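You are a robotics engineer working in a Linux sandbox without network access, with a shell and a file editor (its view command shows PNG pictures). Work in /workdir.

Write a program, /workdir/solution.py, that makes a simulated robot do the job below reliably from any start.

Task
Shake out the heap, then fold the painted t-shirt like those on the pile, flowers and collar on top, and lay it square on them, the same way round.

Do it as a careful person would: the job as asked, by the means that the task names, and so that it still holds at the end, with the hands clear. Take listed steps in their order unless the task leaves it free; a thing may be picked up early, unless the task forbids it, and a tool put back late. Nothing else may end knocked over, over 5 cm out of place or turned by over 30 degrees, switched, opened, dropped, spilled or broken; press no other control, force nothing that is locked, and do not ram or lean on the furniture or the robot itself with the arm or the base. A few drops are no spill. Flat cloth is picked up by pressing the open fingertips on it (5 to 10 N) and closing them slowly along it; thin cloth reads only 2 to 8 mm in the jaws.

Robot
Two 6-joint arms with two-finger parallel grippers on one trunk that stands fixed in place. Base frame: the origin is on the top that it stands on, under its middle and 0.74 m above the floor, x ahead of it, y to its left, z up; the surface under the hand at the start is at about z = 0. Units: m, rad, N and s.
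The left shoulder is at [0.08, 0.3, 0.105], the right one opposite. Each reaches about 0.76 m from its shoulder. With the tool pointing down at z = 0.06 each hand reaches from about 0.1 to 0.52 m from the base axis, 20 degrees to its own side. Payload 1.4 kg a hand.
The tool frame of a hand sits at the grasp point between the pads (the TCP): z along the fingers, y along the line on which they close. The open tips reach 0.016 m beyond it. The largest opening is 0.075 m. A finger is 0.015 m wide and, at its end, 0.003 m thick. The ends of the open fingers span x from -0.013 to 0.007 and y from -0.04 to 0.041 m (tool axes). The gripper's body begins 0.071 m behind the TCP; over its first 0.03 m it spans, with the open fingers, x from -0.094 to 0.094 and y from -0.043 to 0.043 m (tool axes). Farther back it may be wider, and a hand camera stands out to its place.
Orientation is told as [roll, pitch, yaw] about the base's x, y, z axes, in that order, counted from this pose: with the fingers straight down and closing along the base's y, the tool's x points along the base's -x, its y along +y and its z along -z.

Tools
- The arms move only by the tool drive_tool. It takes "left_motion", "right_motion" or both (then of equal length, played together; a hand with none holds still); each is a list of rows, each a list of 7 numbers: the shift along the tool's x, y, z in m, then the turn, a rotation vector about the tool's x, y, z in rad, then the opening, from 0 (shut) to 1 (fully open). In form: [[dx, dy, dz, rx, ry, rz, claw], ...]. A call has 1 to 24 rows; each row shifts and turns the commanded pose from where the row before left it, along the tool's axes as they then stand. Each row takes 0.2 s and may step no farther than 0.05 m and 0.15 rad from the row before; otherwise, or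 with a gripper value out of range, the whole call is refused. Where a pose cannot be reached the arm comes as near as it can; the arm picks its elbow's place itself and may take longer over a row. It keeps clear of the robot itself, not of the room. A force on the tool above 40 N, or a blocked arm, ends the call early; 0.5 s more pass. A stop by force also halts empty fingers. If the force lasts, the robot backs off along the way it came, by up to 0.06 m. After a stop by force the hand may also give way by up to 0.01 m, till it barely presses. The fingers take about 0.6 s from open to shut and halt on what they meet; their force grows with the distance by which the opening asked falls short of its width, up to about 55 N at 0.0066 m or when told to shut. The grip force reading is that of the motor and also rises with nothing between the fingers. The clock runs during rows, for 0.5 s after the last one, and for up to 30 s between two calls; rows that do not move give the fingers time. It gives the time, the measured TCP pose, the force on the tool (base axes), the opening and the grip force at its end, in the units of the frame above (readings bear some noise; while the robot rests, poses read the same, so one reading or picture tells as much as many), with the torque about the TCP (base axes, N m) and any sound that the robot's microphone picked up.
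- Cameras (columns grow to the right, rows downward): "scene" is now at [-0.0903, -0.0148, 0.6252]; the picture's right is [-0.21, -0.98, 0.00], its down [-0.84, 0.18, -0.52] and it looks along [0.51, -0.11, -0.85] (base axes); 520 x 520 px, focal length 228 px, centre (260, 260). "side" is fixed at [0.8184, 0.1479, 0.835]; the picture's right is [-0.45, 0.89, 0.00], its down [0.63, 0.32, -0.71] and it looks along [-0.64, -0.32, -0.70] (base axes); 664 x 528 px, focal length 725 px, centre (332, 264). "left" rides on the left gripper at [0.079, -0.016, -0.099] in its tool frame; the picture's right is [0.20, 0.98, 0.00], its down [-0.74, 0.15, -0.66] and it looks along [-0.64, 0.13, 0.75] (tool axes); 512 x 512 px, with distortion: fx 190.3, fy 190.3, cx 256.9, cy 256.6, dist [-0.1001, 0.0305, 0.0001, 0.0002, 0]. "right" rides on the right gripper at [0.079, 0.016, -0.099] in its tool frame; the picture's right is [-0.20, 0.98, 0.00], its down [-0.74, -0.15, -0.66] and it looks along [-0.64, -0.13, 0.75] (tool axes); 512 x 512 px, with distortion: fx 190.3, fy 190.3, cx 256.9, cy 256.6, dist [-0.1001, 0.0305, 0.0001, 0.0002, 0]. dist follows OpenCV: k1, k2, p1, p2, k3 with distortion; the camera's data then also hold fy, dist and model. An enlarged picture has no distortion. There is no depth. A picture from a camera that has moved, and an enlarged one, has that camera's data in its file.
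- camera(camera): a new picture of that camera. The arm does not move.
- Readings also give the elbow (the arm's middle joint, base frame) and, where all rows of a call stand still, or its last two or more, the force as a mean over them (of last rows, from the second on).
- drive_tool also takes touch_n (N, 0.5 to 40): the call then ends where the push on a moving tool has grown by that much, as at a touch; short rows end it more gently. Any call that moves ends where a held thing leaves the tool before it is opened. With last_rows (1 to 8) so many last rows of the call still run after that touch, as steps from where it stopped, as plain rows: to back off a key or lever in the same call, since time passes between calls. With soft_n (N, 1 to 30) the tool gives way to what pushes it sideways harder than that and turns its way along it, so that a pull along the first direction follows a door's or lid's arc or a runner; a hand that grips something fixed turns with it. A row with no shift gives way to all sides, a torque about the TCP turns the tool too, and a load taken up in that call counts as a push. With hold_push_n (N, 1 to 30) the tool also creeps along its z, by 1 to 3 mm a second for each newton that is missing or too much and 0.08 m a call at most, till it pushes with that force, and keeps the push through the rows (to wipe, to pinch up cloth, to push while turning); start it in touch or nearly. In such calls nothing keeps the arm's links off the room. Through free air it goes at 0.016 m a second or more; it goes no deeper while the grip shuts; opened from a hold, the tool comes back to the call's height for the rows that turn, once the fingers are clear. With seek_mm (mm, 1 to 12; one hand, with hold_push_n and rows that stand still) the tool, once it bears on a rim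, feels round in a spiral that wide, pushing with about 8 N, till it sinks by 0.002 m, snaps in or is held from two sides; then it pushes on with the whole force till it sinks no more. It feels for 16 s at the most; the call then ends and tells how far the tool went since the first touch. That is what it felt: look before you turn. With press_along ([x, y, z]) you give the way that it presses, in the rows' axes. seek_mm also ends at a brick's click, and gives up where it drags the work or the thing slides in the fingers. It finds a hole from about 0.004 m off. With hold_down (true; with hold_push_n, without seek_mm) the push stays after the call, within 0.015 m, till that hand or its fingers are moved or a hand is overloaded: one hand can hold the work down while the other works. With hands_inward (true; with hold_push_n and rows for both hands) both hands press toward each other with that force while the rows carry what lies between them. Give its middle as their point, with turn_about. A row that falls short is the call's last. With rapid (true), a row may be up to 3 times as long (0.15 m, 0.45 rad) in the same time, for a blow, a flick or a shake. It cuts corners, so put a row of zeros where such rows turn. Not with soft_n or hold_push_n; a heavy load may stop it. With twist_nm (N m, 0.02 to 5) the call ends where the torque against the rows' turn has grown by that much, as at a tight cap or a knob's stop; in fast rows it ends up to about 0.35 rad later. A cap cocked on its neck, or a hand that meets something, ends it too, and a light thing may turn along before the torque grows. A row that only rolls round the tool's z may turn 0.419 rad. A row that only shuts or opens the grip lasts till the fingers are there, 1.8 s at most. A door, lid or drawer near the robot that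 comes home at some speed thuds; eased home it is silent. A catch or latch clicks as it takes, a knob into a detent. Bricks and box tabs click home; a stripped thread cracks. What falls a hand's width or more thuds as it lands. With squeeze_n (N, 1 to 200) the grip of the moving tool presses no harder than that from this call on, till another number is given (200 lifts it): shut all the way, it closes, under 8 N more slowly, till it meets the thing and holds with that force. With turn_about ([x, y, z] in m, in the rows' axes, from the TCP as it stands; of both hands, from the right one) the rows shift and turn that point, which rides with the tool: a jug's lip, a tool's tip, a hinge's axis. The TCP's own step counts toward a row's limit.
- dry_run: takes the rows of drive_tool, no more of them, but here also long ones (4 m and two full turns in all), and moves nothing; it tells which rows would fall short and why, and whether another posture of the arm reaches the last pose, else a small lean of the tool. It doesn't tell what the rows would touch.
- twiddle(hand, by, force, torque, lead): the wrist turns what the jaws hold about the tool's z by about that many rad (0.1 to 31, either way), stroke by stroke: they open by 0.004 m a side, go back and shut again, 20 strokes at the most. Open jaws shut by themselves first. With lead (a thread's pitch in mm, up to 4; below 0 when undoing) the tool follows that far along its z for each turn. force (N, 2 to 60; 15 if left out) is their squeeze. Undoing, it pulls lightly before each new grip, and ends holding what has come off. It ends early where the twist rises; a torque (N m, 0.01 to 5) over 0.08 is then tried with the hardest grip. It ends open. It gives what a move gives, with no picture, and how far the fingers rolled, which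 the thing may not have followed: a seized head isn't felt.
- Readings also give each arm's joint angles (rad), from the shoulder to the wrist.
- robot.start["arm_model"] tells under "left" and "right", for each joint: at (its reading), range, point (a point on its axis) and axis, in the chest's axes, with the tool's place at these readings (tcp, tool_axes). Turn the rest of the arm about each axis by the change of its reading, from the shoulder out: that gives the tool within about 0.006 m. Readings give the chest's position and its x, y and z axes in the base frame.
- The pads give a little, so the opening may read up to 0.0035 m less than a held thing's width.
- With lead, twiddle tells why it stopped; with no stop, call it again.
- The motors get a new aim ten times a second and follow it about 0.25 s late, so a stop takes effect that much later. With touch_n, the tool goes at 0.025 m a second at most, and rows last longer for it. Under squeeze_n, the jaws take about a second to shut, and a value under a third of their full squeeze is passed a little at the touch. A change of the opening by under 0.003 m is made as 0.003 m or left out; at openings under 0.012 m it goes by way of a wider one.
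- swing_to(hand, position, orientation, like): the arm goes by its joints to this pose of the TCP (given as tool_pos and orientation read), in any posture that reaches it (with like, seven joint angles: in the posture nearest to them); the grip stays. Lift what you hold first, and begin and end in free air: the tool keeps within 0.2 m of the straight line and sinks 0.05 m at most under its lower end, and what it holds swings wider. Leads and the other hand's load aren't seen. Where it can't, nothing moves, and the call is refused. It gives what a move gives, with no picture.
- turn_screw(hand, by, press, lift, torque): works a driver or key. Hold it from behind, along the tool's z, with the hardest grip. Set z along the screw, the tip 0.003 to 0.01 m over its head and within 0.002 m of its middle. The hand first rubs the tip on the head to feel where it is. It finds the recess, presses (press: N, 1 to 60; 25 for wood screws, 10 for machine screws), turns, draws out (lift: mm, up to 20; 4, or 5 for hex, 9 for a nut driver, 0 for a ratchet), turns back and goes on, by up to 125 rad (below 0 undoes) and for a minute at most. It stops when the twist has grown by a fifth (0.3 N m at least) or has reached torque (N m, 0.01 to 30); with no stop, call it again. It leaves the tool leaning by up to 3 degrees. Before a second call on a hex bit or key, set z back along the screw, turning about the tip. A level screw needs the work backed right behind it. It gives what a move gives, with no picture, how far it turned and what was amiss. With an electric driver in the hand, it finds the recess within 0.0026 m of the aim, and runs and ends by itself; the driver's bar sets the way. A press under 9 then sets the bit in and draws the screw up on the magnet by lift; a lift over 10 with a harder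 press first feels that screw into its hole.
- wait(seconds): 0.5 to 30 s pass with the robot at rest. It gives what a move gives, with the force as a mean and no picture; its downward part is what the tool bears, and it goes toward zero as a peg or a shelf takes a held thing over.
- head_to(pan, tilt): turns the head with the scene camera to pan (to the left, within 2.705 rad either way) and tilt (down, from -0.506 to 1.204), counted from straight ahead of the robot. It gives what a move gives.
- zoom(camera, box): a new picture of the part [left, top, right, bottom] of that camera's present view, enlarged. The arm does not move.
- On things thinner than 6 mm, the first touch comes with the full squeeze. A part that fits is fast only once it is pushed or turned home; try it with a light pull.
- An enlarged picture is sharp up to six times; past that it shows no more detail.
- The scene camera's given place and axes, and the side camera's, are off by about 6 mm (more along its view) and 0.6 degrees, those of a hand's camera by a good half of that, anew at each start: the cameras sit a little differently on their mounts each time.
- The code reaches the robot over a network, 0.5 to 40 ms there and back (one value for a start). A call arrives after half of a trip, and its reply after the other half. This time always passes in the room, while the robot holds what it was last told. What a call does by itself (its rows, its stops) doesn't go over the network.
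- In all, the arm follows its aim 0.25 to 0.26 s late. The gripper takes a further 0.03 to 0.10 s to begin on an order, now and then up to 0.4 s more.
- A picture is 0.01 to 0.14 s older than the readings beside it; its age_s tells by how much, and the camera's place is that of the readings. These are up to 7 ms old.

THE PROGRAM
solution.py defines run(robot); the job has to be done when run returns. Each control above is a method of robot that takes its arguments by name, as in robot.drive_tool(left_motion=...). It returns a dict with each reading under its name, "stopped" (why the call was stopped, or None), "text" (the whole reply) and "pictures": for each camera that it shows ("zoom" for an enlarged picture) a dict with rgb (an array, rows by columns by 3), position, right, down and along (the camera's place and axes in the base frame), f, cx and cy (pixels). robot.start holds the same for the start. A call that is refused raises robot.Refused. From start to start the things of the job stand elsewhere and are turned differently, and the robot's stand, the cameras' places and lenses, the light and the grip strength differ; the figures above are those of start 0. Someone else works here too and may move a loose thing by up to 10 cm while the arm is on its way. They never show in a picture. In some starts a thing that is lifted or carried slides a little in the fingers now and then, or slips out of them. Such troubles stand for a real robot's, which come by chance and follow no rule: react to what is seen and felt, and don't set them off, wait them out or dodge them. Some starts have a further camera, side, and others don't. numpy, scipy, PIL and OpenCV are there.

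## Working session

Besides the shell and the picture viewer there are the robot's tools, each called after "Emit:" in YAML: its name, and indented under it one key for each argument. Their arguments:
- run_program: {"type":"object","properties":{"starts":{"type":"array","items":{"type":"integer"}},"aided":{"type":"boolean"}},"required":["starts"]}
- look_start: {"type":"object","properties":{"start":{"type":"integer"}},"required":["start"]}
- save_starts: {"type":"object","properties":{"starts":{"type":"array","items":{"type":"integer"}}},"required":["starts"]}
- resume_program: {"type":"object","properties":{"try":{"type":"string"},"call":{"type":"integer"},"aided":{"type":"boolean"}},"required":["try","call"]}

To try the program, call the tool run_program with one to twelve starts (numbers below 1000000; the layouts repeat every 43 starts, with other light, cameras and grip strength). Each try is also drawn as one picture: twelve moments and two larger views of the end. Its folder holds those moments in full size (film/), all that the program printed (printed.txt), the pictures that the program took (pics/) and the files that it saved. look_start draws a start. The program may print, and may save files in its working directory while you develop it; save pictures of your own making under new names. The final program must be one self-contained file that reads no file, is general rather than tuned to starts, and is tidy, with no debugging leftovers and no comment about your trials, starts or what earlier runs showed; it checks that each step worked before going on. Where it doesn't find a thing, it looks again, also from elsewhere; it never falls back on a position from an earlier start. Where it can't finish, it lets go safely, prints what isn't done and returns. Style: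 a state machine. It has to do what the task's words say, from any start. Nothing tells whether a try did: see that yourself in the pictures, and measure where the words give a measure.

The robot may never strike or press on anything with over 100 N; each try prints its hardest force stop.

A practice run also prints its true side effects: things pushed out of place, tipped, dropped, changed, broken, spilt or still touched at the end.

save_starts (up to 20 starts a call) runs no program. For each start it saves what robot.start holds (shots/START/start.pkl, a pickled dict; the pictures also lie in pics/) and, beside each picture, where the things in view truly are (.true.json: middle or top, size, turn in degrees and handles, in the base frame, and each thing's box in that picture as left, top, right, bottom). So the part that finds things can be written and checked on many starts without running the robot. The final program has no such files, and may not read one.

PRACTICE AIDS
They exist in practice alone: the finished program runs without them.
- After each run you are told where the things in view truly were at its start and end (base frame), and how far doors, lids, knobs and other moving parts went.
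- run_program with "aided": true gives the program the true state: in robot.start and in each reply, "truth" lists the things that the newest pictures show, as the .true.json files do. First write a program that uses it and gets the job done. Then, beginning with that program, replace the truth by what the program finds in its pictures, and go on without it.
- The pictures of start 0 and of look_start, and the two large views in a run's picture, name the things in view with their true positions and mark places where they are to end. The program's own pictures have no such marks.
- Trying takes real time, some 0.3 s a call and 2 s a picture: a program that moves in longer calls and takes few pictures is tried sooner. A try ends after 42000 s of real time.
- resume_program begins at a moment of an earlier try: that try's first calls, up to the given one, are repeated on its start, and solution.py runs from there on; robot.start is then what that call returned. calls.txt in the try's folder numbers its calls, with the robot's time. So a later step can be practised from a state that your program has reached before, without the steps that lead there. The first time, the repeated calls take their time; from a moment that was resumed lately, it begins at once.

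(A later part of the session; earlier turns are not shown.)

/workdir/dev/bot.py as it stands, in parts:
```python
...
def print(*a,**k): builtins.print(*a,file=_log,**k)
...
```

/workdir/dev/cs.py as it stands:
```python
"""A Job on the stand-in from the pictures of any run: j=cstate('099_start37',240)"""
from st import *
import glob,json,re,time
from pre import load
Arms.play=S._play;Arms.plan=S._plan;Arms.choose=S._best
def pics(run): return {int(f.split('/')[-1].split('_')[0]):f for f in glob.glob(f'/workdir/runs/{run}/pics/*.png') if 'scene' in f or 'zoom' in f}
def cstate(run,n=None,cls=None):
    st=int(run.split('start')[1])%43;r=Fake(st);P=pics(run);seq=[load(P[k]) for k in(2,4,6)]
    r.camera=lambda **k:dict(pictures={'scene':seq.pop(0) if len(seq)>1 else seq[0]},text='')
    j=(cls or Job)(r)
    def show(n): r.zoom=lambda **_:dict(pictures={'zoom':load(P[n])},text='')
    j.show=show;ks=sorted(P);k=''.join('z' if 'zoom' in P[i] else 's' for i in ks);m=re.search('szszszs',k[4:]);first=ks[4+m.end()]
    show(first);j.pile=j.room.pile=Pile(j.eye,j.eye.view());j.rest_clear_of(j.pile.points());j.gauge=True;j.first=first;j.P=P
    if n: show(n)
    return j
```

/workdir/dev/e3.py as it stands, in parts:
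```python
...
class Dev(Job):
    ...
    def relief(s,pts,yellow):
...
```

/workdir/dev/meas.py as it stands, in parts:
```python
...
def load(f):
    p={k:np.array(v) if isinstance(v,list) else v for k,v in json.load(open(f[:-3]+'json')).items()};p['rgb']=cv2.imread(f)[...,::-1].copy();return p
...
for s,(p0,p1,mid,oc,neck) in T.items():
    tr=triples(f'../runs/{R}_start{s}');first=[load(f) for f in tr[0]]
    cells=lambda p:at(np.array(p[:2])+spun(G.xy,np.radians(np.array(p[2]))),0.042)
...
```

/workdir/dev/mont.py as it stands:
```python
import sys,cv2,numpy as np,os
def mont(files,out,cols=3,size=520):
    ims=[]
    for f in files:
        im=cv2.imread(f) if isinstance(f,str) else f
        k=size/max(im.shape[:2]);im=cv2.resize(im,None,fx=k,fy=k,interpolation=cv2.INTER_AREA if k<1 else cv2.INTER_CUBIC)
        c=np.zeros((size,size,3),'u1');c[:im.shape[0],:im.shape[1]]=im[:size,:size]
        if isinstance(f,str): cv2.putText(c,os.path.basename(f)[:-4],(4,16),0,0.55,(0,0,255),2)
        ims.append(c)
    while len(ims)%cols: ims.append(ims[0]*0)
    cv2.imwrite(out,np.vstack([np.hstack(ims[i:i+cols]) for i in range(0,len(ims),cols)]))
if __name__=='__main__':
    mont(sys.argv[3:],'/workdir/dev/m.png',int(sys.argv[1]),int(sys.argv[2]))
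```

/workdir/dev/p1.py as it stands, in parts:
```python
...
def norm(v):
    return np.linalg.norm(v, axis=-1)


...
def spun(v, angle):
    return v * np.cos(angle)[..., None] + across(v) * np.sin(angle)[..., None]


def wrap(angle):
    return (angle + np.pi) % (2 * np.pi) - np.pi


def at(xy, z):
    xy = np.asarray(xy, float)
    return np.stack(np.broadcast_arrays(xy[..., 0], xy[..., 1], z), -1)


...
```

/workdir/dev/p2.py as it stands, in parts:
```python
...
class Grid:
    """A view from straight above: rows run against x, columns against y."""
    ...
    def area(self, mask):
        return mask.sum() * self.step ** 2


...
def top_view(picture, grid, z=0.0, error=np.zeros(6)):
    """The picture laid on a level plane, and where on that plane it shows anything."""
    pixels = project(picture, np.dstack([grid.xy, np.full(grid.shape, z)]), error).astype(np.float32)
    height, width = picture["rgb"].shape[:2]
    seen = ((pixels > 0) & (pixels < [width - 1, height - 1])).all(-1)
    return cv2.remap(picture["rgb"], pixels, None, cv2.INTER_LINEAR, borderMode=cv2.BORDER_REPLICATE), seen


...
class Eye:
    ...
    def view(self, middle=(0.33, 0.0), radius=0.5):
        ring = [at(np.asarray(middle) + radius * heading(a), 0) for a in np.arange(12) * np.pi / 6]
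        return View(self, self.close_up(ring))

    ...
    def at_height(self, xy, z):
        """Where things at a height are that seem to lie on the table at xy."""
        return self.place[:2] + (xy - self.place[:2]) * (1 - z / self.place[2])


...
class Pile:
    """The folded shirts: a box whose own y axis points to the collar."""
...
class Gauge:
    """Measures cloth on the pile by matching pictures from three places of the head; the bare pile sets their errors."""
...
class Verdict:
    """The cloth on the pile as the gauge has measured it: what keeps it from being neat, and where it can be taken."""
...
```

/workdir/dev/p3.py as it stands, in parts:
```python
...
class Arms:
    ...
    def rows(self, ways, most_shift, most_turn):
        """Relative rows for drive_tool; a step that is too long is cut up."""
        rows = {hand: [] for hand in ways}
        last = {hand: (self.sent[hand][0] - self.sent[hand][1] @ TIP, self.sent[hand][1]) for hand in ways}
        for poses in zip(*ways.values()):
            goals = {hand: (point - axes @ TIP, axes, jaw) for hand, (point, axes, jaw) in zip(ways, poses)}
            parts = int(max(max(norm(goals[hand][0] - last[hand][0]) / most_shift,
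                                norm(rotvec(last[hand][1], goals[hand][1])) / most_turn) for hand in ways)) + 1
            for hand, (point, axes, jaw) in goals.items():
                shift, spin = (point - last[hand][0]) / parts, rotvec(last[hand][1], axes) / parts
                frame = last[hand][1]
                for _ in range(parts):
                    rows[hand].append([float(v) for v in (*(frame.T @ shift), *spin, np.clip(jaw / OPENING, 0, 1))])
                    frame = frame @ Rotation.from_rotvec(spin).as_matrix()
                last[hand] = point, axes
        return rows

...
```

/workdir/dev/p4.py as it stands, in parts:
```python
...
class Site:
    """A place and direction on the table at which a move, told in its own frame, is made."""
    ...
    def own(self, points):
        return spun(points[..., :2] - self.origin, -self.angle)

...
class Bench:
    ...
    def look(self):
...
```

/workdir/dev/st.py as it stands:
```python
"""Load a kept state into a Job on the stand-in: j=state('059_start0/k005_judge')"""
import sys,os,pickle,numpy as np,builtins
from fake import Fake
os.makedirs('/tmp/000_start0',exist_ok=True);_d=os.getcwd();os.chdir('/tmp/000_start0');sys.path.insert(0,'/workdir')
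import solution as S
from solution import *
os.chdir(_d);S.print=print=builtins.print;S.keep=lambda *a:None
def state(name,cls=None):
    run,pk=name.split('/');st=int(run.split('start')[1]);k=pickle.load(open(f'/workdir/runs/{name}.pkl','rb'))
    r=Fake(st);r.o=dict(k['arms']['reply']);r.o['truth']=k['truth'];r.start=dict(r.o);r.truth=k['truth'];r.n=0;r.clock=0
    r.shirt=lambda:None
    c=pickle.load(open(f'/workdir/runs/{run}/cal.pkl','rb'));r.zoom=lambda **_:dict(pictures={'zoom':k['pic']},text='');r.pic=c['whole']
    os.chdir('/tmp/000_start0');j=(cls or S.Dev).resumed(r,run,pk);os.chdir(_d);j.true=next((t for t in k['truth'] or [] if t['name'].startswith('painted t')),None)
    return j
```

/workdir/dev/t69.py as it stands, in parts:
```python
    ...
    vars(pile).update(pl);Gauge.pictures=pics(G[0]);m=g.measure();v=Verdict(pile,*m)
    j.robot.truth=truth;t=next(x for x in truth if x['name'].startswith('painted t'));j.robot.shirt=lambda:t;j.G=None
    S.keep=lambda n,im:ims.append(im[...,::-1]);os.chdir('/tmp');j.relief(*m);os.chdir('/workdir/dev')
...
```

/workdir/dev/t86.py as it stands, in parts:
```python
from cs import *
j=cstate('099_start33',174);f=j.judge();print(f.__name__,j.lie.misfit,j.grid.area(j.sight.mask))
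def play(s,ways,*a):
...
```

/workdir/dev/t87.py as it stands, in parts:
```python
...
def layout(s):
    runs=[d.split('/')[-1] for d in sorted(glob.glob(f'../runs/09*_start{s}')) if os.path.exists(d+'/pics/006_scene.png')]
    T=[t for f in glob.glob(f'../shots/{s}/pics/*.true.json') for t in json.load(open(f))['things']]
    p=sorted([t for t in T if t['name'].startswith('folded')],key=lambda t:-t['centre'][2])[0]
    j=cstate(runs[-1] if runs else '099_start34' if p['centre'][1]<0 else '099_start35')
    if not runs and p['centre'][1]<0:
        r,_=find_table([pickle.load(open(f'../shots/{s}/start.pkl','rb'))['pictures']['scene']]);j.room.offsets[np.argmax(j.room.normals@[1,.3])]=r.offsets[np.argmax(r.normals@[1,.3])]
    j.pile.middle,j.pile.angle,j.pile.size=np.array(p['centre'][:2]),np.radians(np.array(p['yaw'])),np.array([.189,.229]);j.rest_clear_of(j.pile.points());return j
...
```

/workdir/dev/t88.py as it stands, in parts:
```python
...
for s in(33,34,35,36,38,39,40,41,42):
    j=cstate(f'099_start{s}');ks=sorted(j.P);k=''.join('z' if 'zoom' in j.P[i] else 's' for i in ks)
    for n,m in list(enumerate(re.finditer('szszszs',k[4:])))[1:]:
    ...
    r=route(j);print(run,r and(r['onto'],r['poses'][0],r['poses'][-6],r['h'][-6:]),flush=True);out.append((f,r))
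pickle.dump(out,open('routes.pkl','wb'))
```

```bash
cd /workdir/dev; cat > t89.py <<'E'
from cs import *
from mont import mont
R=pickle.load(open('routes.pkl','rb'));G=pickle.load(open('gauged099.pkl','rb'))
pile=Pile.__new__(Pile);pile.middle,pile.angle,pile.size,pile.flowers=np.zeros(2),0.,np.array([.189,.229]),np.array([[-.003,-.042]])
for f in sorted(glob.glob('../runs/09[4-8]*/k*relief.pkl')):
    pts,yel,truth,pl,_=pickle.load(open(f,'rb'));T=sorted([x for x in truth if x['name'].startswith('folded')],key=lambda x:-x['centre'][2])[0];t=next(x for x in truth if x['name'].startswith('painted t'))
    F=Site(np.array(T['centre'][:2]),np.radians(T['yaw']));G[f]=(at(F.own(Site(pl['middle'],pl['angle'])(pts)),pts[:,2]),yel,F.own(np.array(t['neck'])))
    print(f,'est pile',(F.own(pl['middle'])*1000).round(),np.degrees(wrap(pl['angle']-F.angle)).round(1),pl['size'],'corners',(F.own(np.array(t['corners']))*1000).round().tolist())
pickle.dump(G,open('gauged.pkl','wb'))
ims=[]
for n,r in R:
    pts,yel,neck=G[n];v=Verdict(pile,pts,yel)
    def mid(a,b): return np.median([(x.min()+x.max())/2 for x in(v.rim[np.abs(v.rim[:,1]-y)<0.003,0] for y in np.linspace(a,b,7)) if len(x)])
    name=n.replace('../runs/','')[:11]
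    print(name,'collar',round(1000*mid(.065,.095)),'fold',round(1000*mid(-.1,-.06)),'neck',neck is not None and round(1000*neck[0]),end=' ')
    im=np.full((300,330,3),255,'u1');Q=lambda p:(int(80+p[0]*400),int(230-p[1]*400));sq=np.array([[1,1],[1,-1],[-1,-1],[-1,1]])
    cv2.polylines(im,[np.array([Q(p) for p in sq*pile.size/2])],True,(0,0,0))
    if r:
        P=r['poses'];fr=Site(P[:,:2],P[:,2]);heads=fr([0,-0.1,0]);o=[]
        for L in(0.13,0.17,0.22):
            tail=fr([0,L-0.1,0])[0]
            for head in np.vstack(np.linspace(heads[:-1], heads[1:], 8, axis=1)): tail = head + (tail - head) / max(norm(tail - head) / L, 1)
            o.append(round(1000*(tail-head)[0]))
        print(o,end='')
        for a,b in zip(fr([-.08,-.1,0]),fr([.08,-.1,0])): cv2.line(im,Q(a),Q(b),(0,0,255))
        cv2.polylines(im,[np.array([Q(p) for p in fr(at(sq*pile.size/2,0))[:,0]])],True,(255,0,0))
        cv2.putText(im,f'{name} {1000*mid(.065,.095):.0f}/{1000*mid(-.1,-.06):.0f}',(5,22),0,0.7,(0,0,0),2);ims.append(im)
    print()
mont(ims,'m.png',6,320)
E
python3 t89.py
```

```text
../runs/094_start1/k009_relief.pkl est pile [ 4. -1.] 0.2 [0.186 0.228] corners [[-73.0, -117.0], [104.0, -113.0], [94.0, 89.0], [-66.0, 87.0]]
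../runs/095_start1/k009_relief.pkl est pile [ 4. -1.] 0.2 [0.186 0.228] corners [[-53.0, -109.0], [113.0, -104.0], [131.0, 72.0], [-74.0, 101.0]]
../runs/096_start9/k009_relief.pkl est pile [3. 4.] 1.9 [0.182 0.231] corners [[101.0, -87.0], [74.0, 158.0], [-123.0, 119.0], [-80.0, -106.0]]
../runs/097_start17/k014_relief.pkl est pile [0. 5.] -3.3 [0.19  0.231] corners [[74.0, -113.0], [138.0, 94.0], [-67.0, 143.0], [-89.0, -104.0]]
../runs/097_start17/k016_relief.pkl est pile [0. 5.] -3.3 [0.19  0.231] corners [[79.0, -105.0], [132.0, 101.0], [-72.0, 143.0], [-91.0, -103.0]]
../runs/097_start2/k013_relief.pkl est pile [6. 7.] 0.2 [0.184 0.233] corners [[73.0, -108.0], [79.0, 136.0], [-99.0, 124.0], [-89.0, -112.0]]
../runs/097_start24/k014_relief.pkl est pile [-2.  2.] -0.8 [0.191 0.228] corners [[-88.0, -110.0], [89.0, -91.0], [92.0, 112.0], [-100.0, 110.0]]
../runs/097_start29/k019_relief.pkl est pile [4. 4.] 1.4 [0.185 0.234] corners [[85.0, -109.0], [88.0, 144.0], [-104.0, 125.0], [-72.0, -118.0]]
../runs/097_start4/k011_relief.pkl est pile [8. 3.] -0.1 [0.19  0.229] corners [[-86.0, -101.0], [93.0, -108.0], [107.0, 101.0], [-79.0, 120.0]]
../runs/097_start4/k013_relief.pkl est pile [8. 3.] -0.1 [0.19  0.229] corners [[-95.0, -94.0], [91.0, -107.0], [107.0, 92.0], [-89.0, 120.0]]
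../runs/097_start8/k011_relief.pkl est pile [-1. -3.] -1.7 [0.193 0.226] corners [[-93.0, -103.0], [87.0, -109.0], [94.0, 123.0], [-89.0, 126.0]]
../runs/098_start0/k015_relief.pkl est pile [2. 6.] 0.5 [0.19 0.23] corners [[-81.0, -110.0], [108.0, -83.0], [103.0, 108.0], [-134.0, 87.0]]
../runs/098_start32/k017_relief.pkl est pile [ 0. 10.] 0.3 [0.186 0.234] corners [[100.0, -104.0], [101.0, 100.0], [-80.0, 120.0], [-83.0, -112.0]]
33.1 collar 26 fold 21 neck False [24, 40, 56]
33.2 collar 19 fold 10 neck 19 [28, 46, 65]
34.1 collar 0 fold -3 neck False [2, -8, -37]
34.2 collar 5 fold 0 neck False [5, 1, -18]
34.3 collar 15 fold 1 neck 24 [5, -3, -27]
35.1 collar -4 fold 0 neck -6 [12, 20, 26]
36.1 collar 17 fold 2 neck False [16, 28, 41]
36.2 collar 4 fold 1 neck 5 [17, 30, 45]
38.1 collar 24 fold 7 neck False [30, 53, 80]
38.2 collar 29 fold 6 neck False 
38.3 collar 26 fold -1 neck 53 [32, 55, 81]
39.1 collar -12 fold -1 neck False [29, 57, 98]
39.2 collar -11 fold -9 neck 9 
40.1 collar 5 fold 11 neck False 
40.2 collar -12 fold 5 neck -37 [30, 58, 96]
41.1 collar 26 fold 1 neck 37 
42.1 collar 14 fold 5 neck False [18, 26, 32]
42.2 collar 6 fold 1 neck 7 
097_start17 collar 35 fold 0 neck 4 [44, 75, 72]
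097_start17 collar 30 fold -1 neck 2 [44, 75, 72]
097_start2/ collar 20 fold 14 neck 19 [4, 1, -12]
097_start24 collar -3 fold -6 neck -12 [22, 38, 53]
097_start29 collar 5 fold 9 neck 6 [6, 5, -4]
097_start4/ collar 40 fold 24 neck 3 [22, 40, 62]
097_start4/ collar 32 fold 19 neck -8 [22, 40, 62]
097_start8/ collar 17 fold 5 neck 10 [29, 53, 83]
098_start0/ collar -3 fold 1 neck -29 [45, 84, 114]
098_start32 collar 21 fold 5 neck 9 [25, 42, 46]
```

View /workdir/dev/m.png

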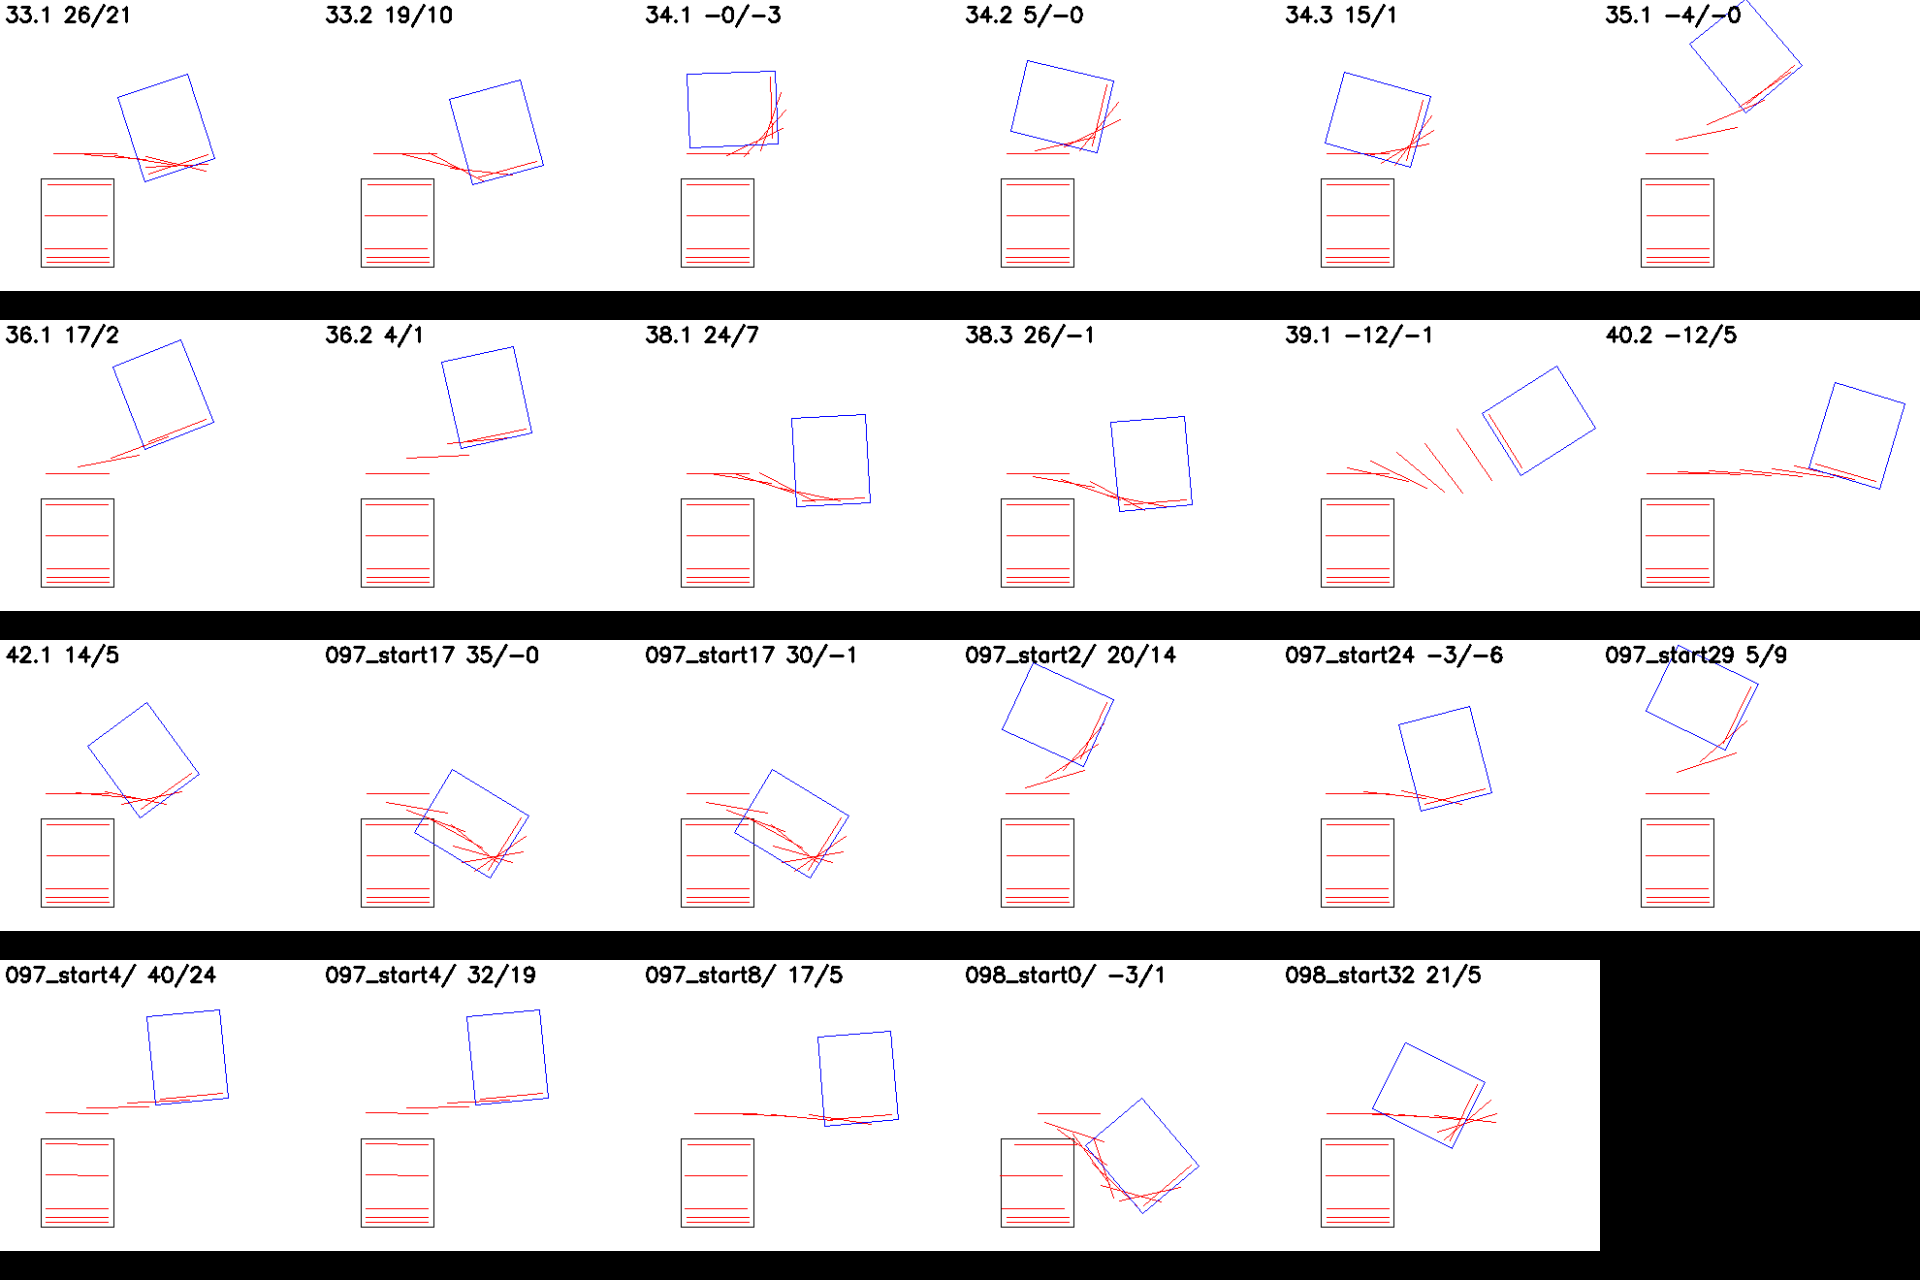

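```bash
cd /workdir/dev; cat > t90.py <<'E'
from cs import *
G=pickle.load(open('gauged.pkl','rb'));ref=np.load('ref.npy');F=Gauge.GRID.xy[ref>0.5]
pile=Pile.__new__(Pile);pile.middle,pile.angle,pile.size,pile.flowers=np.zeros(2),0.,np.array([.189,.229]),F
def ang(p): c=np.cov(p.T);return np.arctan2(2*c[0,1],c[0,0]-c[1,1])/2
print(F.mean(0),np.degrees(ang(F)))
for r in('099_start33','099_start34','099_start38','099_start39','099_start41','099_start42'):
    p=cstate(r).pile;print(r,p.flowers.mean(0),np.degrees(ang(p.flowers)).round(1),p.size)
for n,(pts,yel,neck) in G.items():
    v=Verdict(pile,pts,yel);f=pts[yel,:2]
    def mid(a,b): return np.median([(x.min()+x.max())/2 for x in(v.rim[np.abs(v.rim[:,1]-y)<0.003,0] for y in np.linspace(a,b,7)) if len(x)])
    a=ang(f)-ang(F);e=f.mean(0)+spun(np.array([0,0.085])-F.mean(0),a)
    sh=v.rim[v.rim[:,1]>0.07,0]
    print(n.replace('../runs/','')[:11].ljust(11),'collar %3.0f %3.0f'%(1000*mid(.065,.095),500*(sh.min()+sh.max())),'flowers',(1000*(f.mean(0)-F.mean(0))).round(),'%3.0f'%np.degrees(a),'est',(1000*e).round(),'neck',neck is not None and (1000*neck).round(),np.round(list(v.measures.values()),2))
E
python3 t90.py; cat o87a.txt | tail -9;  (OMP_NUM_THREADS=1 python3 t87.py 2 0 1 16 18 19 32 38 42 11 13 39 40 > o87b.txt 2>&1 &)
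```

```text
[-0.003 -0.042] -11.942495195202179
099_start33 [-0.004 -0.041] -11.9 [0.184 0.223]
099_start34 [ 0.002 -0.046] -6.2 [0.181 0.233]
099_start38 [-0.004 -0.045] -11.7 [0.19  0.236]
099_start39 [-0.003 -0.041] -10.4 [0.187 0.226]
099_start41 [-0.006 -0.042] -14.0 [0.192 0.229]
099_start42 [ 0.001 -0.045] -7.5 [0.182 0.229]
33.1        collar  26  26 flowers [23. 17.]  15 est [-9. 99.] neck False [ 1.65  0.95  1.18 -0.04  0.69  0.36]
33.2        collar  19  20 flowers [36. 13.]  -8 est [55. 96.] neck [19. 97.] [ 1.1   0.75  0.88 -0.24  0.78  0.55]
34.1        collar  -0  -0 flowers [18. 40.]  -6 est [ 32. 124.] neck False [ 0.27  0.39  1.02 -0.02  0.74  0.61]
34.2        collar   5   5 flowers [-8. 53.] -12 est [ 18. 134.] neck False [0.52 0.95 1.14 0.05 0.74 0.81]
34.3        collar  15  15 flowers [13. 41.] -13 est [ 40. 122.] neck [ 24. 122.] [ 0.53  0.64  1.25 -0.32  0.78  0.63]
35.1        collar  -4  -2 flowers [10. 32.]   9 est [-11. 116.] neck [ -6. 118.] [ 0.52  0.61  0.68 -0.07  0.78  0.5 ]
36.1        collar  17  20 flowers [ 9. 61.]   7 est [ -7. 146.] neck False [ 1.4   1.18  0.74 -0.09  0.69  0.94]
36.2        collar   4   4 flowers [ 3. 39.]   6 est [-10. 124.] neck [  5. 118.] [ 0.4   0.61  1.03 -0.25  0.74  0.6 ]
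38.1        collar  24  24 flowers [41. 34.]  -2 est [ 45. 119.] neck False [ 0.9   0.84  1.03 -0.    0.69  0.64]
38.2        collar  29  27 flowers [35. 22.]   3 est [ 28. 107.] neck False [0.9  0.84 1.62 0.04 0.74 0.53]
38.3        collar  26  26 flowers [43. 25.]  -4 est [ 52. 110.] neck [ 53. 116.] [0.77 0.78 1.32 0.17 0.78 0.66]
39.1        collar -12 -10 flowers [11. 42.]   8 est [ -6. 126.] neck False [ 0.77  0.39  0.91 -0.13  0.82  0.64]
39.2        collar -11 -10 flowers [ 9. 22.]  -0 est [  9. 107.] neck [  9. 113.] [ 0.52  0.16  0.74 -0.25  0.87  0.33]
40.1        collar   5   6 flowers [22.  4.]  -4 est [29. 88.] neck False [ 0.98  0.64  0.68 -0.28  0.78  0.33]
40.2        collar -12 -14 flowers [11. 41.]  21 est [-35. 118.] neck [-37. 121.] [ 0.53  0.61  1.14 -0.35  0.83  0.63]
41.1        collar  26  27 flowers [38. 36.]   6 est [ 25. 121.] neck [ 37. 118.] [0.77 0.39 0.74 0.15 0.74 0.58]
42.1        collar  14  15 flowers [29. 31.]  -6 est [ 42. 115.] neck False [ 0.6   0.41  1.03 -0.23  0.78  0.47]
42.2        collar   6   7 flowers [17. 30.]  -3 est [ 23. 114.] neck [  7. 116.] [ 0.28  0.5   0.74 -0.02  0.78  0.46]
094_start1/ collar  16  16 flowers [44. -2.]  -6 est [57. 82.] neck [42. 84.] [1.15 0.84 0.74 0.02 0.87 0.67]
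095_start1/ collar  21  22 flowers [26.  7.] -23 est [76. 81.] neck [ 27. 111.] [ 1.52  0.95  0.74 -0.02  0.83  0.4 ]
096_start9/ collar  -7 -14 flowers [-4. 60.]  21 est [-49. 138.] neck [-36. 129.] [1.15 0.73 1.02 0.02 0.66 0.92]
097_start17 collar  35  35 flowers [14. 48.]   4 est [  6. 133.] neck [  4. 137.] [1.27 1.3  1.76 0.07 0.7  0.73]
097_start17 collar  30  31 flowers [ 7. 47.] -20 est [ 52. 123.] neck [  2. 132.] [1.27 1.07 1.47 0.19 0.78 0.72]
097_start2/ collar  20  19 flowers [44. 63.]  10 est [ 22. 146.] neck [ 19. 124.] [ 1.4   0.95  0.45 -0.    0.78  0.96]
097_start24 collar  -3  -0 flowers [ 5. 24.]  18 est [-34. 104.] neck [-12. 120.] [ 0.4   0.27  0.59 -0.2   0.83  0.37]
097_start29 collar   5   4 flowers [30. 72.]  11 est [  5. 155.] neck [  6. 137.] [ 1.65  1.52  0.88 -0.43  0.74  1.11]
097_start4/ collar  40  41 flowers [27. 32.] -12 est [ 53. 114.] neck [  3. 124.] [ 1.9   0.61  1.03 -0.14  0.74  0.49]
097_start4/ collar  32  31 flowers [20. 37.]  -3 est [ 27. 122.] neck [ -8. 121.] [ 1.78  0.95  1.18 -0.07  0.78  0.57]
097_start8/ collar  17  15 flowers [18. 47.]   8 est [  0. 131.] neck [ 10. 124.] [0.65 0.39 0.59 0.04 0.69 0.73]
098_start0/ collar  -3  -3 flowers [-12.  34.] -38 est [65. 91.] neck [-29. 123.] [ 1.15  1.75  0.91 -0.07  0.74  0.52]
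098_start32 collar  21  22 flowers [11. 34.] -10 est [ 32. 117.] neck [  9. 122.] [ 0.78  0.84  1.18 -0.25  0.78  0.53]
     fold_side:0.3[[183,-84],[137,-368]] fold_half:6.1A stack:3.6
15 site [0.225 0.   ] 15.0 cost 17.8 along 0.0004
     fold_side:0.3[[181,-83],[136,-356]] fold_half:2.7A stack:4.7
     fold_side:0.4[[180,-84],[136,-367]] fold_half:5.5A stack:5.3
23 site [0.225 0.   ] 20.0 cost 14.5 along 0.0003
     fold_side:0.3[[179,-82],[137,-377]] fold_half:2.6A stack:4.9
     fold_side:0.3[[180,-84],[135,-380]] fold_half:2.9A stack:6.6
41 site [ 0.225 -0.015] 15.0 cost 15.7 along 0.0036
     fold_side:0.2[[147,-77],[137,-409]] fold_half:2.4A stack:2.9 @[ 0.17 -0.19]30 stack:5.5
```

```bash
cd /workdir/dev; grep -h -A1 "^FINAL" ../runs/09[4-8]*/log.txt | cut -c1-700 | head -30; python3 -c "
import json
for t in json.load(open('../shots/35/pics/000_scene.true.json'))['things']: print(t)
"; cat o87a.txt | tail -8; cat o87b.txt
```

```text
FINAL {'name': 'painted t-shirt', 'centre': [0.508, -0.207, 0.057], 'corners': [[0.63, -0.161, 0.063], [0.469, -0.087, 0.051], [0.389, -0.273, 0.053], [0.534, -0.341, 0.067]], 'top_z': 0.089, 'own_corners': [[0.565, -0.321, 0.052], [0.449, -0.275, 0.058], [0.437, -0.209, 0.069], [0.509, -0.265, 0.046]], 'lies_open': 0.28, 'neck': [0.439, -0.291, 0.043]}
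OWN corners [[-73, -117, 63], [104, -113, 51], [94, 89, 53], [-66, 87, 67]] neck [42, 84, 43] hem,cuffs [[-85, 55, 52], [40, 65, 58], [79, 11, 69], [-10, 30, 46]] top 0.089 est [4, -1, 0]
--
FINAL {'name': 'painted t-shirt', 'centre': [0.496, -0.217, 0.055], 'corners': [[0.609, -0.159, 0.051], [0.457, -0.091, 0.053], [0.364, -0.241, 0.044], [0.535, -0.357, 0.071]], 'top_z': 0.089, 'own_corners': [[0.539, -0.316, 0.051], [0.399, -0.247, 0.047], [0.42, -0.238, 0.069], [0.491, -0.277, 0.046]], 'lies_open': 0.3, 'neck': [0.44, -0.322, 0.043]}
OWN corners [[-53, -109, 51], [113, -104, 53], [131, 72, 44], [-74, 101, 71]] neck [27, 111, 43] hem,cuffs [[-59, 62, 51], [97, 62, 47], [82, 44, 69], [1, 48, 46]] top 0.089 est [4, -1, 0]
--
FINAL {'name': 'painted t-shirt', 'centre': [0.491, 0.218, 0.051], 'corners': [[0.419, 0.337, 0.048], [0.386, 0.093, 0.036], [0.587, 0.083, 0.03], [0.599, 0.312, 0.056]], 'top_z': 0.078, 'own_corners': [[0.522, 0.176, 0.057], [0.405, 0.217, 0.059], [0.439, 0.146, 0.055], [0.532, 0.158, 0.042]], 'lies_open': 0.34, 'neck': [0.5, 0.094, 0.007]}
OWN corners [[101, -87, 48], [74, 158, 36], [-123, 119, 30], [-80, -106, 56]] neck [-36, 129, 7] hem,cuffs [[-38, 44, 57], [86, 33, 59], [35, 93, 55], [-52, 59, 42]] top 0.078 est [3, 4, 0]
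--
FINAL {'name': 'painted t-shirt', 'centre': [0.482, -0.303, 0.05], 'corners': [[0.521, -0.174, 0.066], [0.326, -0.268, 0.009], [0.43, -0.452, 0.071], [0.626, -0.299, 0.049]], 'top_z': 0.088, 'own_corners': [[0.499, -0.346, 0.055], [0.451, -0.3, 0.048], [0.358, -0.326, 0.044], [0.479, -0.447, 0.035]], 'lies_open': 0.36, 'neck': [0.386, -0.395, 0.02]}
OWN corners [[74, -113, 66], [138, 94, 9], [-67, 143, 71], [-89, -104, 49]] neck [4, 137, 20] hem,cuffs [[-37, 21, 55], [30, 24, 48], [74, 110, 44], [-97, 104, 35]] top 0.088 est [0, 5, 0]
--
FINAL {'name': 'painted t-shirt', 'centre': [0.483, -0.305, 0.051], 'corners': [[0.512, -0.176, 0.072], [0.325, -0.277, 0.022], [0.434, -0.455, 0.071], [0.626, -0.301, 0.048]], 'top_z': 0.089, 'own_corners': [[0.497, -0.345, 0.054], [0.452, -0.3, 0.048], [0.358, -0.326, 0.044], [0.479, -0.447, 0.034]], 'lies_open': 0.34, 'neck': [0.391, -0.393, 0.017]}
OWN corners [[79, -105, 72], [132, 101, 22], [-72, 143, 71], [-91, -103, 48]] neck [2, 132, 17] hem,cuffs [[-35, 21, 54], [29, 24, 48], [74, 110, 44], [-97, 104, 34]] top 0.089 est [0, 5, 0]
--
FINAL {'name': 'painted t-shirt', 'centre': [0.549, 0.142, 0.055], 'corners': [[0.506, 0.264, 0.065], [0.425, 0.034, 0.048], [0.598, -0.01, 0.049], [0.661, 0.218, 0.071]], 'top_z': 0.092, 'own_corners': [[0.568, 0.127, 0.053], [0.526, 0.126, 0.056], [0.511, 0.105, 0.052], [0.57, 0.011, 0.045]], 'lies_open': 0.31, 'neck': [0.486, 0.027, 0.027]}
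OWN corners [[73, -108, 65], [79, 136, 48], [-99, 124, 49], [-89, -112, 71]] neck [19, 124, 27] hem,cuffs [[-28, 3, 53], [11, 17, 56], [19, 42, 52], [-66, 113, 45]] top 0.092 est [6, 7, 0]
--
FINAL {'name': 'painted t-shirt', 'centre': [0.543, 0.158, 0.057], 'corners': [[0.605, 0.284, 0.064], [0.437, 0.226, 0.053], [0.48, 0.027, 0.054], [0.666, 0.072, 0.053]], 'top_z': 0.088, 'own_corners': [[0.594, 0.124, 0.053], [0.514, 0.109, 0.046], [0.525, 0.092, 0.068], [0.541, 0.118, 0.046]], 'lies_open': 0.29, 'neck': [0.583, 0.043, 0.041]}
OWN corners [[-88, -110, 64], [89, -91, 53], [92, 112, 54], [-100, 110, 53]] neck [-12, 120, 41] hem,cuffs [[-41, 43, 53], [40, 40, 46], [33, 59, 68], [12, 37, 46]] top 0.088 est [-2, 2, 0]
--
FINAL {'name': 'painted t-shirt', 'centre': [0.549, 0.18, 0.053], 'corners': [[0.504, 0.308, 0.072], [0.419, 0.069, 0.027], [0.607, 0.025, 0.049], [0.655, 0.265, 0.06]], 'top_z': 0.094, 'own_corners': [[0.564, 0.208, 0.049], [0.512, 0.207, 0.046], [0.516, 0.116, 0.05], [0.614, 0.047, 0.031]], 'lies_open': 0.33, 'neck': [0.499, 0.049, 0.005]}
OWN corners [[85, -109, 72], [88, 144, 27], [-104, 125, 49], [-72, -118, 60]] neck [6, 137, 5] hem,cuffs [[-4, -34, 49], [45, -16, 46], [11, 68, 50], [-104, 102, 31]] top 0.094 est [4, 4, 0]
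--
FINAL {'name': 'painted t-shirt', 'centre': [0.528, 0.204, 0.055], 'corners': [[0.6, 0.317, 0.048], [0.424, 0.286, 0.05], [0.453, 0.079, 0.052], [0.639, 0.099, 0.054]], 'top_z': 0.079, 'own_corners': [[0.566, 0.152, 0.049], [0.508, 0.147, 0.048], [0.474, 0.138, 0.063], [0.637, 0.192, 0.039]], 'lies_open': 0.31, 'neck': [0.56, 0.078, 0.036]}
OWN corners [[-86, -101, 48], [93, -108, 50], [107, 101, 52], [-79, 120, 54]] neck [3, 124, 36] hem,cuffs [[-18, 53, 49], [39, 46, 48], [75, 48, 63], [-96, 29, 39]] top 0.079 est [8, 3, 0]
--
FINAL {'name': 'painted t-shirt', 'centre': [0.534, 0.202, 0.055], 'corners': [[0.61, 0.312, 0.044], [0.426, 0.286, 0.055], [0.451, 0.088, 0.054], [0.649, 0.101, 0.05]], 'top_z': 0.079, 'own_corners': [[0.567, 0.152, 0.049], [0.509, 0.147, 0.048], [0.484, 0.139, 0.061], [0.64, 0.189, 0.035]], 'lies_open': 0.3, 'neck': [0.57, 0.083, 0.033]}
OWN corners [[-95, -94, 44], [91, -107, 55], [107, 92, 54], [-89, 120, 50]] neck [-8, 121, 33] hem,cuffs [[-19, 53, 49], [38, 46, 48], [65, 49, 61], [-98, 32, 35]] top 0.079 est [8, 3, 0]
--
{'name': 'painted t-shirt', 'centre': [0.197, 0.128, 0.028], 'corners': [[0.182, 0.247, 0.013], [0.111, 0.056, 0.011], [0.251, 0.014, 0.007], [0.267, 0.199, 0.038]], 'top_z': 0.073, 'own_corners': [[0.163, 0.183, 0.002], [0.126, 0.099, 0.002], [0.13, 0.059, 0.001], [0.22, 0.218, 0.001]], 'lies_open': 0.2, 'neck': [0.257, 0.045, 0.002], 'box': [222, 195, 309, 265]}
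{'name': 'folded blue t-shirt', 'centre': [0.552, 0.192, 0.031], 'size': [0.189, 0.229, 0.021], 'yaw': 174.0, 'tilt': 0, 'foot_top_z': [0.021, 0.042], 'box': [243, 101, 322, 160]}
{'name': 'folded blue t-shirt', 'centre': [0.558, 0.186, 0.01], 'size': [0.189, 0.229, 0.021], 'yaw': 171.0, 'tilt': 0, 'foot_top_z': [0.0, 0.021], 'box': [246, 124, 322, 164]}
15 site [0.225 0.   ] 15.0 cost 17.8 along 0.0004
     fold_side:0.3[[181,-83],[136,-356]] fold_half:2.7A stack:4.7
     fold_side:0.4[[180,-84],[136,-367]] fold_half:5.5A stack:5.3
23 site [0.225 0.   ] 20.0 cost 14.5 along 0.0003
     fold_side:0.3[[179,-82],[137,-377]] fold_half:2.6A stack:4.9
     fold_side:0.3[[180,-84],[135,-380]] fold_half:2.9A stack:6.6
41 site [ 0.225 -0.015] 15.0 cost 15.7 along 0.0036
     fold_side:0.2[[147,-77],[137,-409]] fold_half:2.4A stack:2.9 @[ 0.17 -0.19]30 stack:5.5
0 site [ 0.255 -0.015] 15.0 cost 8.5 along 0.0
```

```bash
cd /workdir/dev; grep -c "stack: a hand" ../runs/099_*/printed.txt; cat > t91.py <<'E'
"""packets before each stack pinch in 099, with the number of calls that followed"""
from cs import *
from mont import mont
from scipy.spatial import cKDTree
ims=[]
for s in(33,34,35,36,38,39,40,41,42):
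    j=cstate(f'099_start{s}');ks=sorted(j.P);k=''.join('z' if 'zoom' in j.P[i] else 's' for i in ks)
    L=[l.split() for l in open(f'../runs/099_start{s}/calls.txt')];z=[i for i,l in enumerate(L) if l[3]=='zoom'];Z=[i for i in ks if 'zoom' in j.P[i]]
    for n,m in list(enumerate(re.finditer('szszszs',k[4:])))[1:]:
        i=4+m.start()-1;back=[]
        while True:
            j.show(ks[i]);g=j.look()
            if j.grid.area(g.mask)>0.06: break
            back.insert(0,(ks[i],g));i-=1
        for p,g in back:
            q=Z.index(p);t=[float(l[1]) for l in L[z[q]:z[q+1]] if l[3] in('drive_tool','zoom')];mid=j.eye.at_height(g.middle,0.02)
            im=top_view(g.view.picture,Grid((mid[0]-.17,mid[0]+.17),(mid[1]-.17,mid[1]+.17),0.0012),0.02)[0]
            im=np.ascontiguousarray(np.clip(im[...,::-1]*1.25,0,255).astype('u1'));cv2.putText(im,f'{s}.{n} {p} c{len(t)-1}',(5,22),0,0.7,(0,0,255),2);ims.append(im);print(s,n,p,np.diff(t).round(1))
mont(ims,'m.png',8,245)
E
python3 t91.py;  cat o87a.txt | tail -8; cat o87b.txt
```

```text
../runs/099_start33/printed.txt:1
../runs/099_start34/printed.txt:1
../runs/099_start35/printed.txt:0
../runs/099_start36/printed.txt:0
../runs/099_start37/printed.txt:0
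../runs/099_start38/printed.txt:2
../runs/099_start39/printed.txt:0
../runs/099_start40/printed.txt:0
../runs/099_start41/printed.txt:0
../runs/099_start42/printed.txt:2
33 1 336 [9.2 1.8 2.3 1.4 5.1 1.6 1.4 6.9 2.1]
33 2 497 [8.6 1.8 2.3 1.7 2.3 4.7]
33 2 505 [8.1 2.2 2.3 1.2 5.3 0.9 1.2 1.1 2.4 1.9]
34 1 221 [5.7 2.3 2.3 1.9 4.6 1.1 1.1 2.6 2.6]
34 2 494 [5.8 1.8 2.3 1.1 2.6 4.5]
34 2 501 [6.6 2.3 2.3 1.2 4.3 1.1 1.4 7.6 2.7]
34 3 652 [6.9 1.7 2.4 1.1 5.4 1.5 1.3 1.9 2.4]
35 1 296 [11.6  1.7  2.3  1.1  5.4  1.3  1.3  2.   3.3]
36 1 208 [8.8 1.8 2.3 1.4 5.2 1.4 1.5 1.9 2. ]
36 2 371 [7.8 1.7 2.3 1.4 5.5 1.5 1.1 1.8 2. ]
38 1 202 [5.6 2.2 2.5 1.3 7.  4.1]
38 1 210 [18.5  0.7  1.8  2.3  1.7  1.5  2.5  2.5  2.7]
38 1 221 [7.3 1.8 2.3 1.4 5.1 1.4 1.1 6.8 2.1]
38 2 339 [6.7 1.7 2.3 1.4 5.3 2.  1.1 1.4 1.7 2.5]
38 3 493 [16.2  1.8  2.3  1.2  1.3  2.   2.1  7.1  2.6]
38 3 504 [6.  1.7 2.4 1.6 2.4 3.2]
38 3 511 [6.2 1.7 2.4 1.1 5.7 1.3 1.4 7.3 2.1]
39 1 181 [7.8 1.8 2.3 1.1 5.4 1.7 1.1 1.2 2.7 3. ]
39 2 385 [8.  1.7 2.3 1.7 5.5 1.8 1.2 1.3 2.8 3.2]
40 1 154 [7.5 0.7 1.8 2.3 1.2 5.3 0.8 1.2 1.2 1.7 3. ]
40 2 343 [5.8 1.8 2.3 1.7 5.4 1.2 1.3 1.3 7.1 3.1]
41 1 266 [30.6  1.8  2.4  1.2  1.5  1.9  2.6  3.   2.4]
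41 1 277 [7.5 1.8 2.4 1.1 5.4 0.9 1.3 1.6 2.1 2.6]
42 1 260 [12.2  1.7  2.3  1.4  1.3  1.5  3.  12.1  2.9]
42 1 271 [6.8 1.7 2.3 1.2 7.3 5.1]
42 1 279 [7.9 1.9 2.3 1.7 4.7 1.3 1.6 7.3 2.7]
42 2 395 [11.4  1.7  2.4  1.1  1.3  1.7 11.8  4.1]
42 2 405 [6.4 1.7 2.3 1.1 7.  2.7]
42 2 412 []
42 2 413 [7.  1.8 2.3 1.1 4.9 1.4 1.7 2.1 2.4]
23 site [0.225 0.   ] 20.0 cost 14.5 along 0.0003
     fold_side:0.3[[179,-82],[137,-377]] fold_half:2.6A stack:4.9
     fold_side:0.3[[180,-84],[135,-380]] fold_half:2.9A stack:6.6
41 site [ 0.225 -0.015] 15.0 cost 15.7 along 0.0036
     fold_side:0.2[[147,-77],[137,-409]] fold_half:2.4A stack:2.9 @[ 0.17 -0.19]30 stack:5.5
     fold_side:0.2[[131,-84],[135,-409]] fold_half:2.4A stack:7.5
34 site [0.255 0.   ] 5.0 cost 10.9 along 0.0
     fold_side:0.8[[183,-84],[128,-411]] fold_half:5.0A stack:3.8
0 site [ 0.255 -0.015] 15.0 cost 8.5 along 0.0
     fold_side:0.4[[180,-82],[137,-409]] fold_half:2.5A stack:5.4
     fold_side:0.4[[180,-82],[136,-409]] fold_half:2.5A stack:5.5
1 site [ 0.225 -0.015] 15.0 cost 10.9 along 0.0036
     fold_side:0.5[[180,-82],[135,-399]] fold_half:4.7A stack:5.2
```

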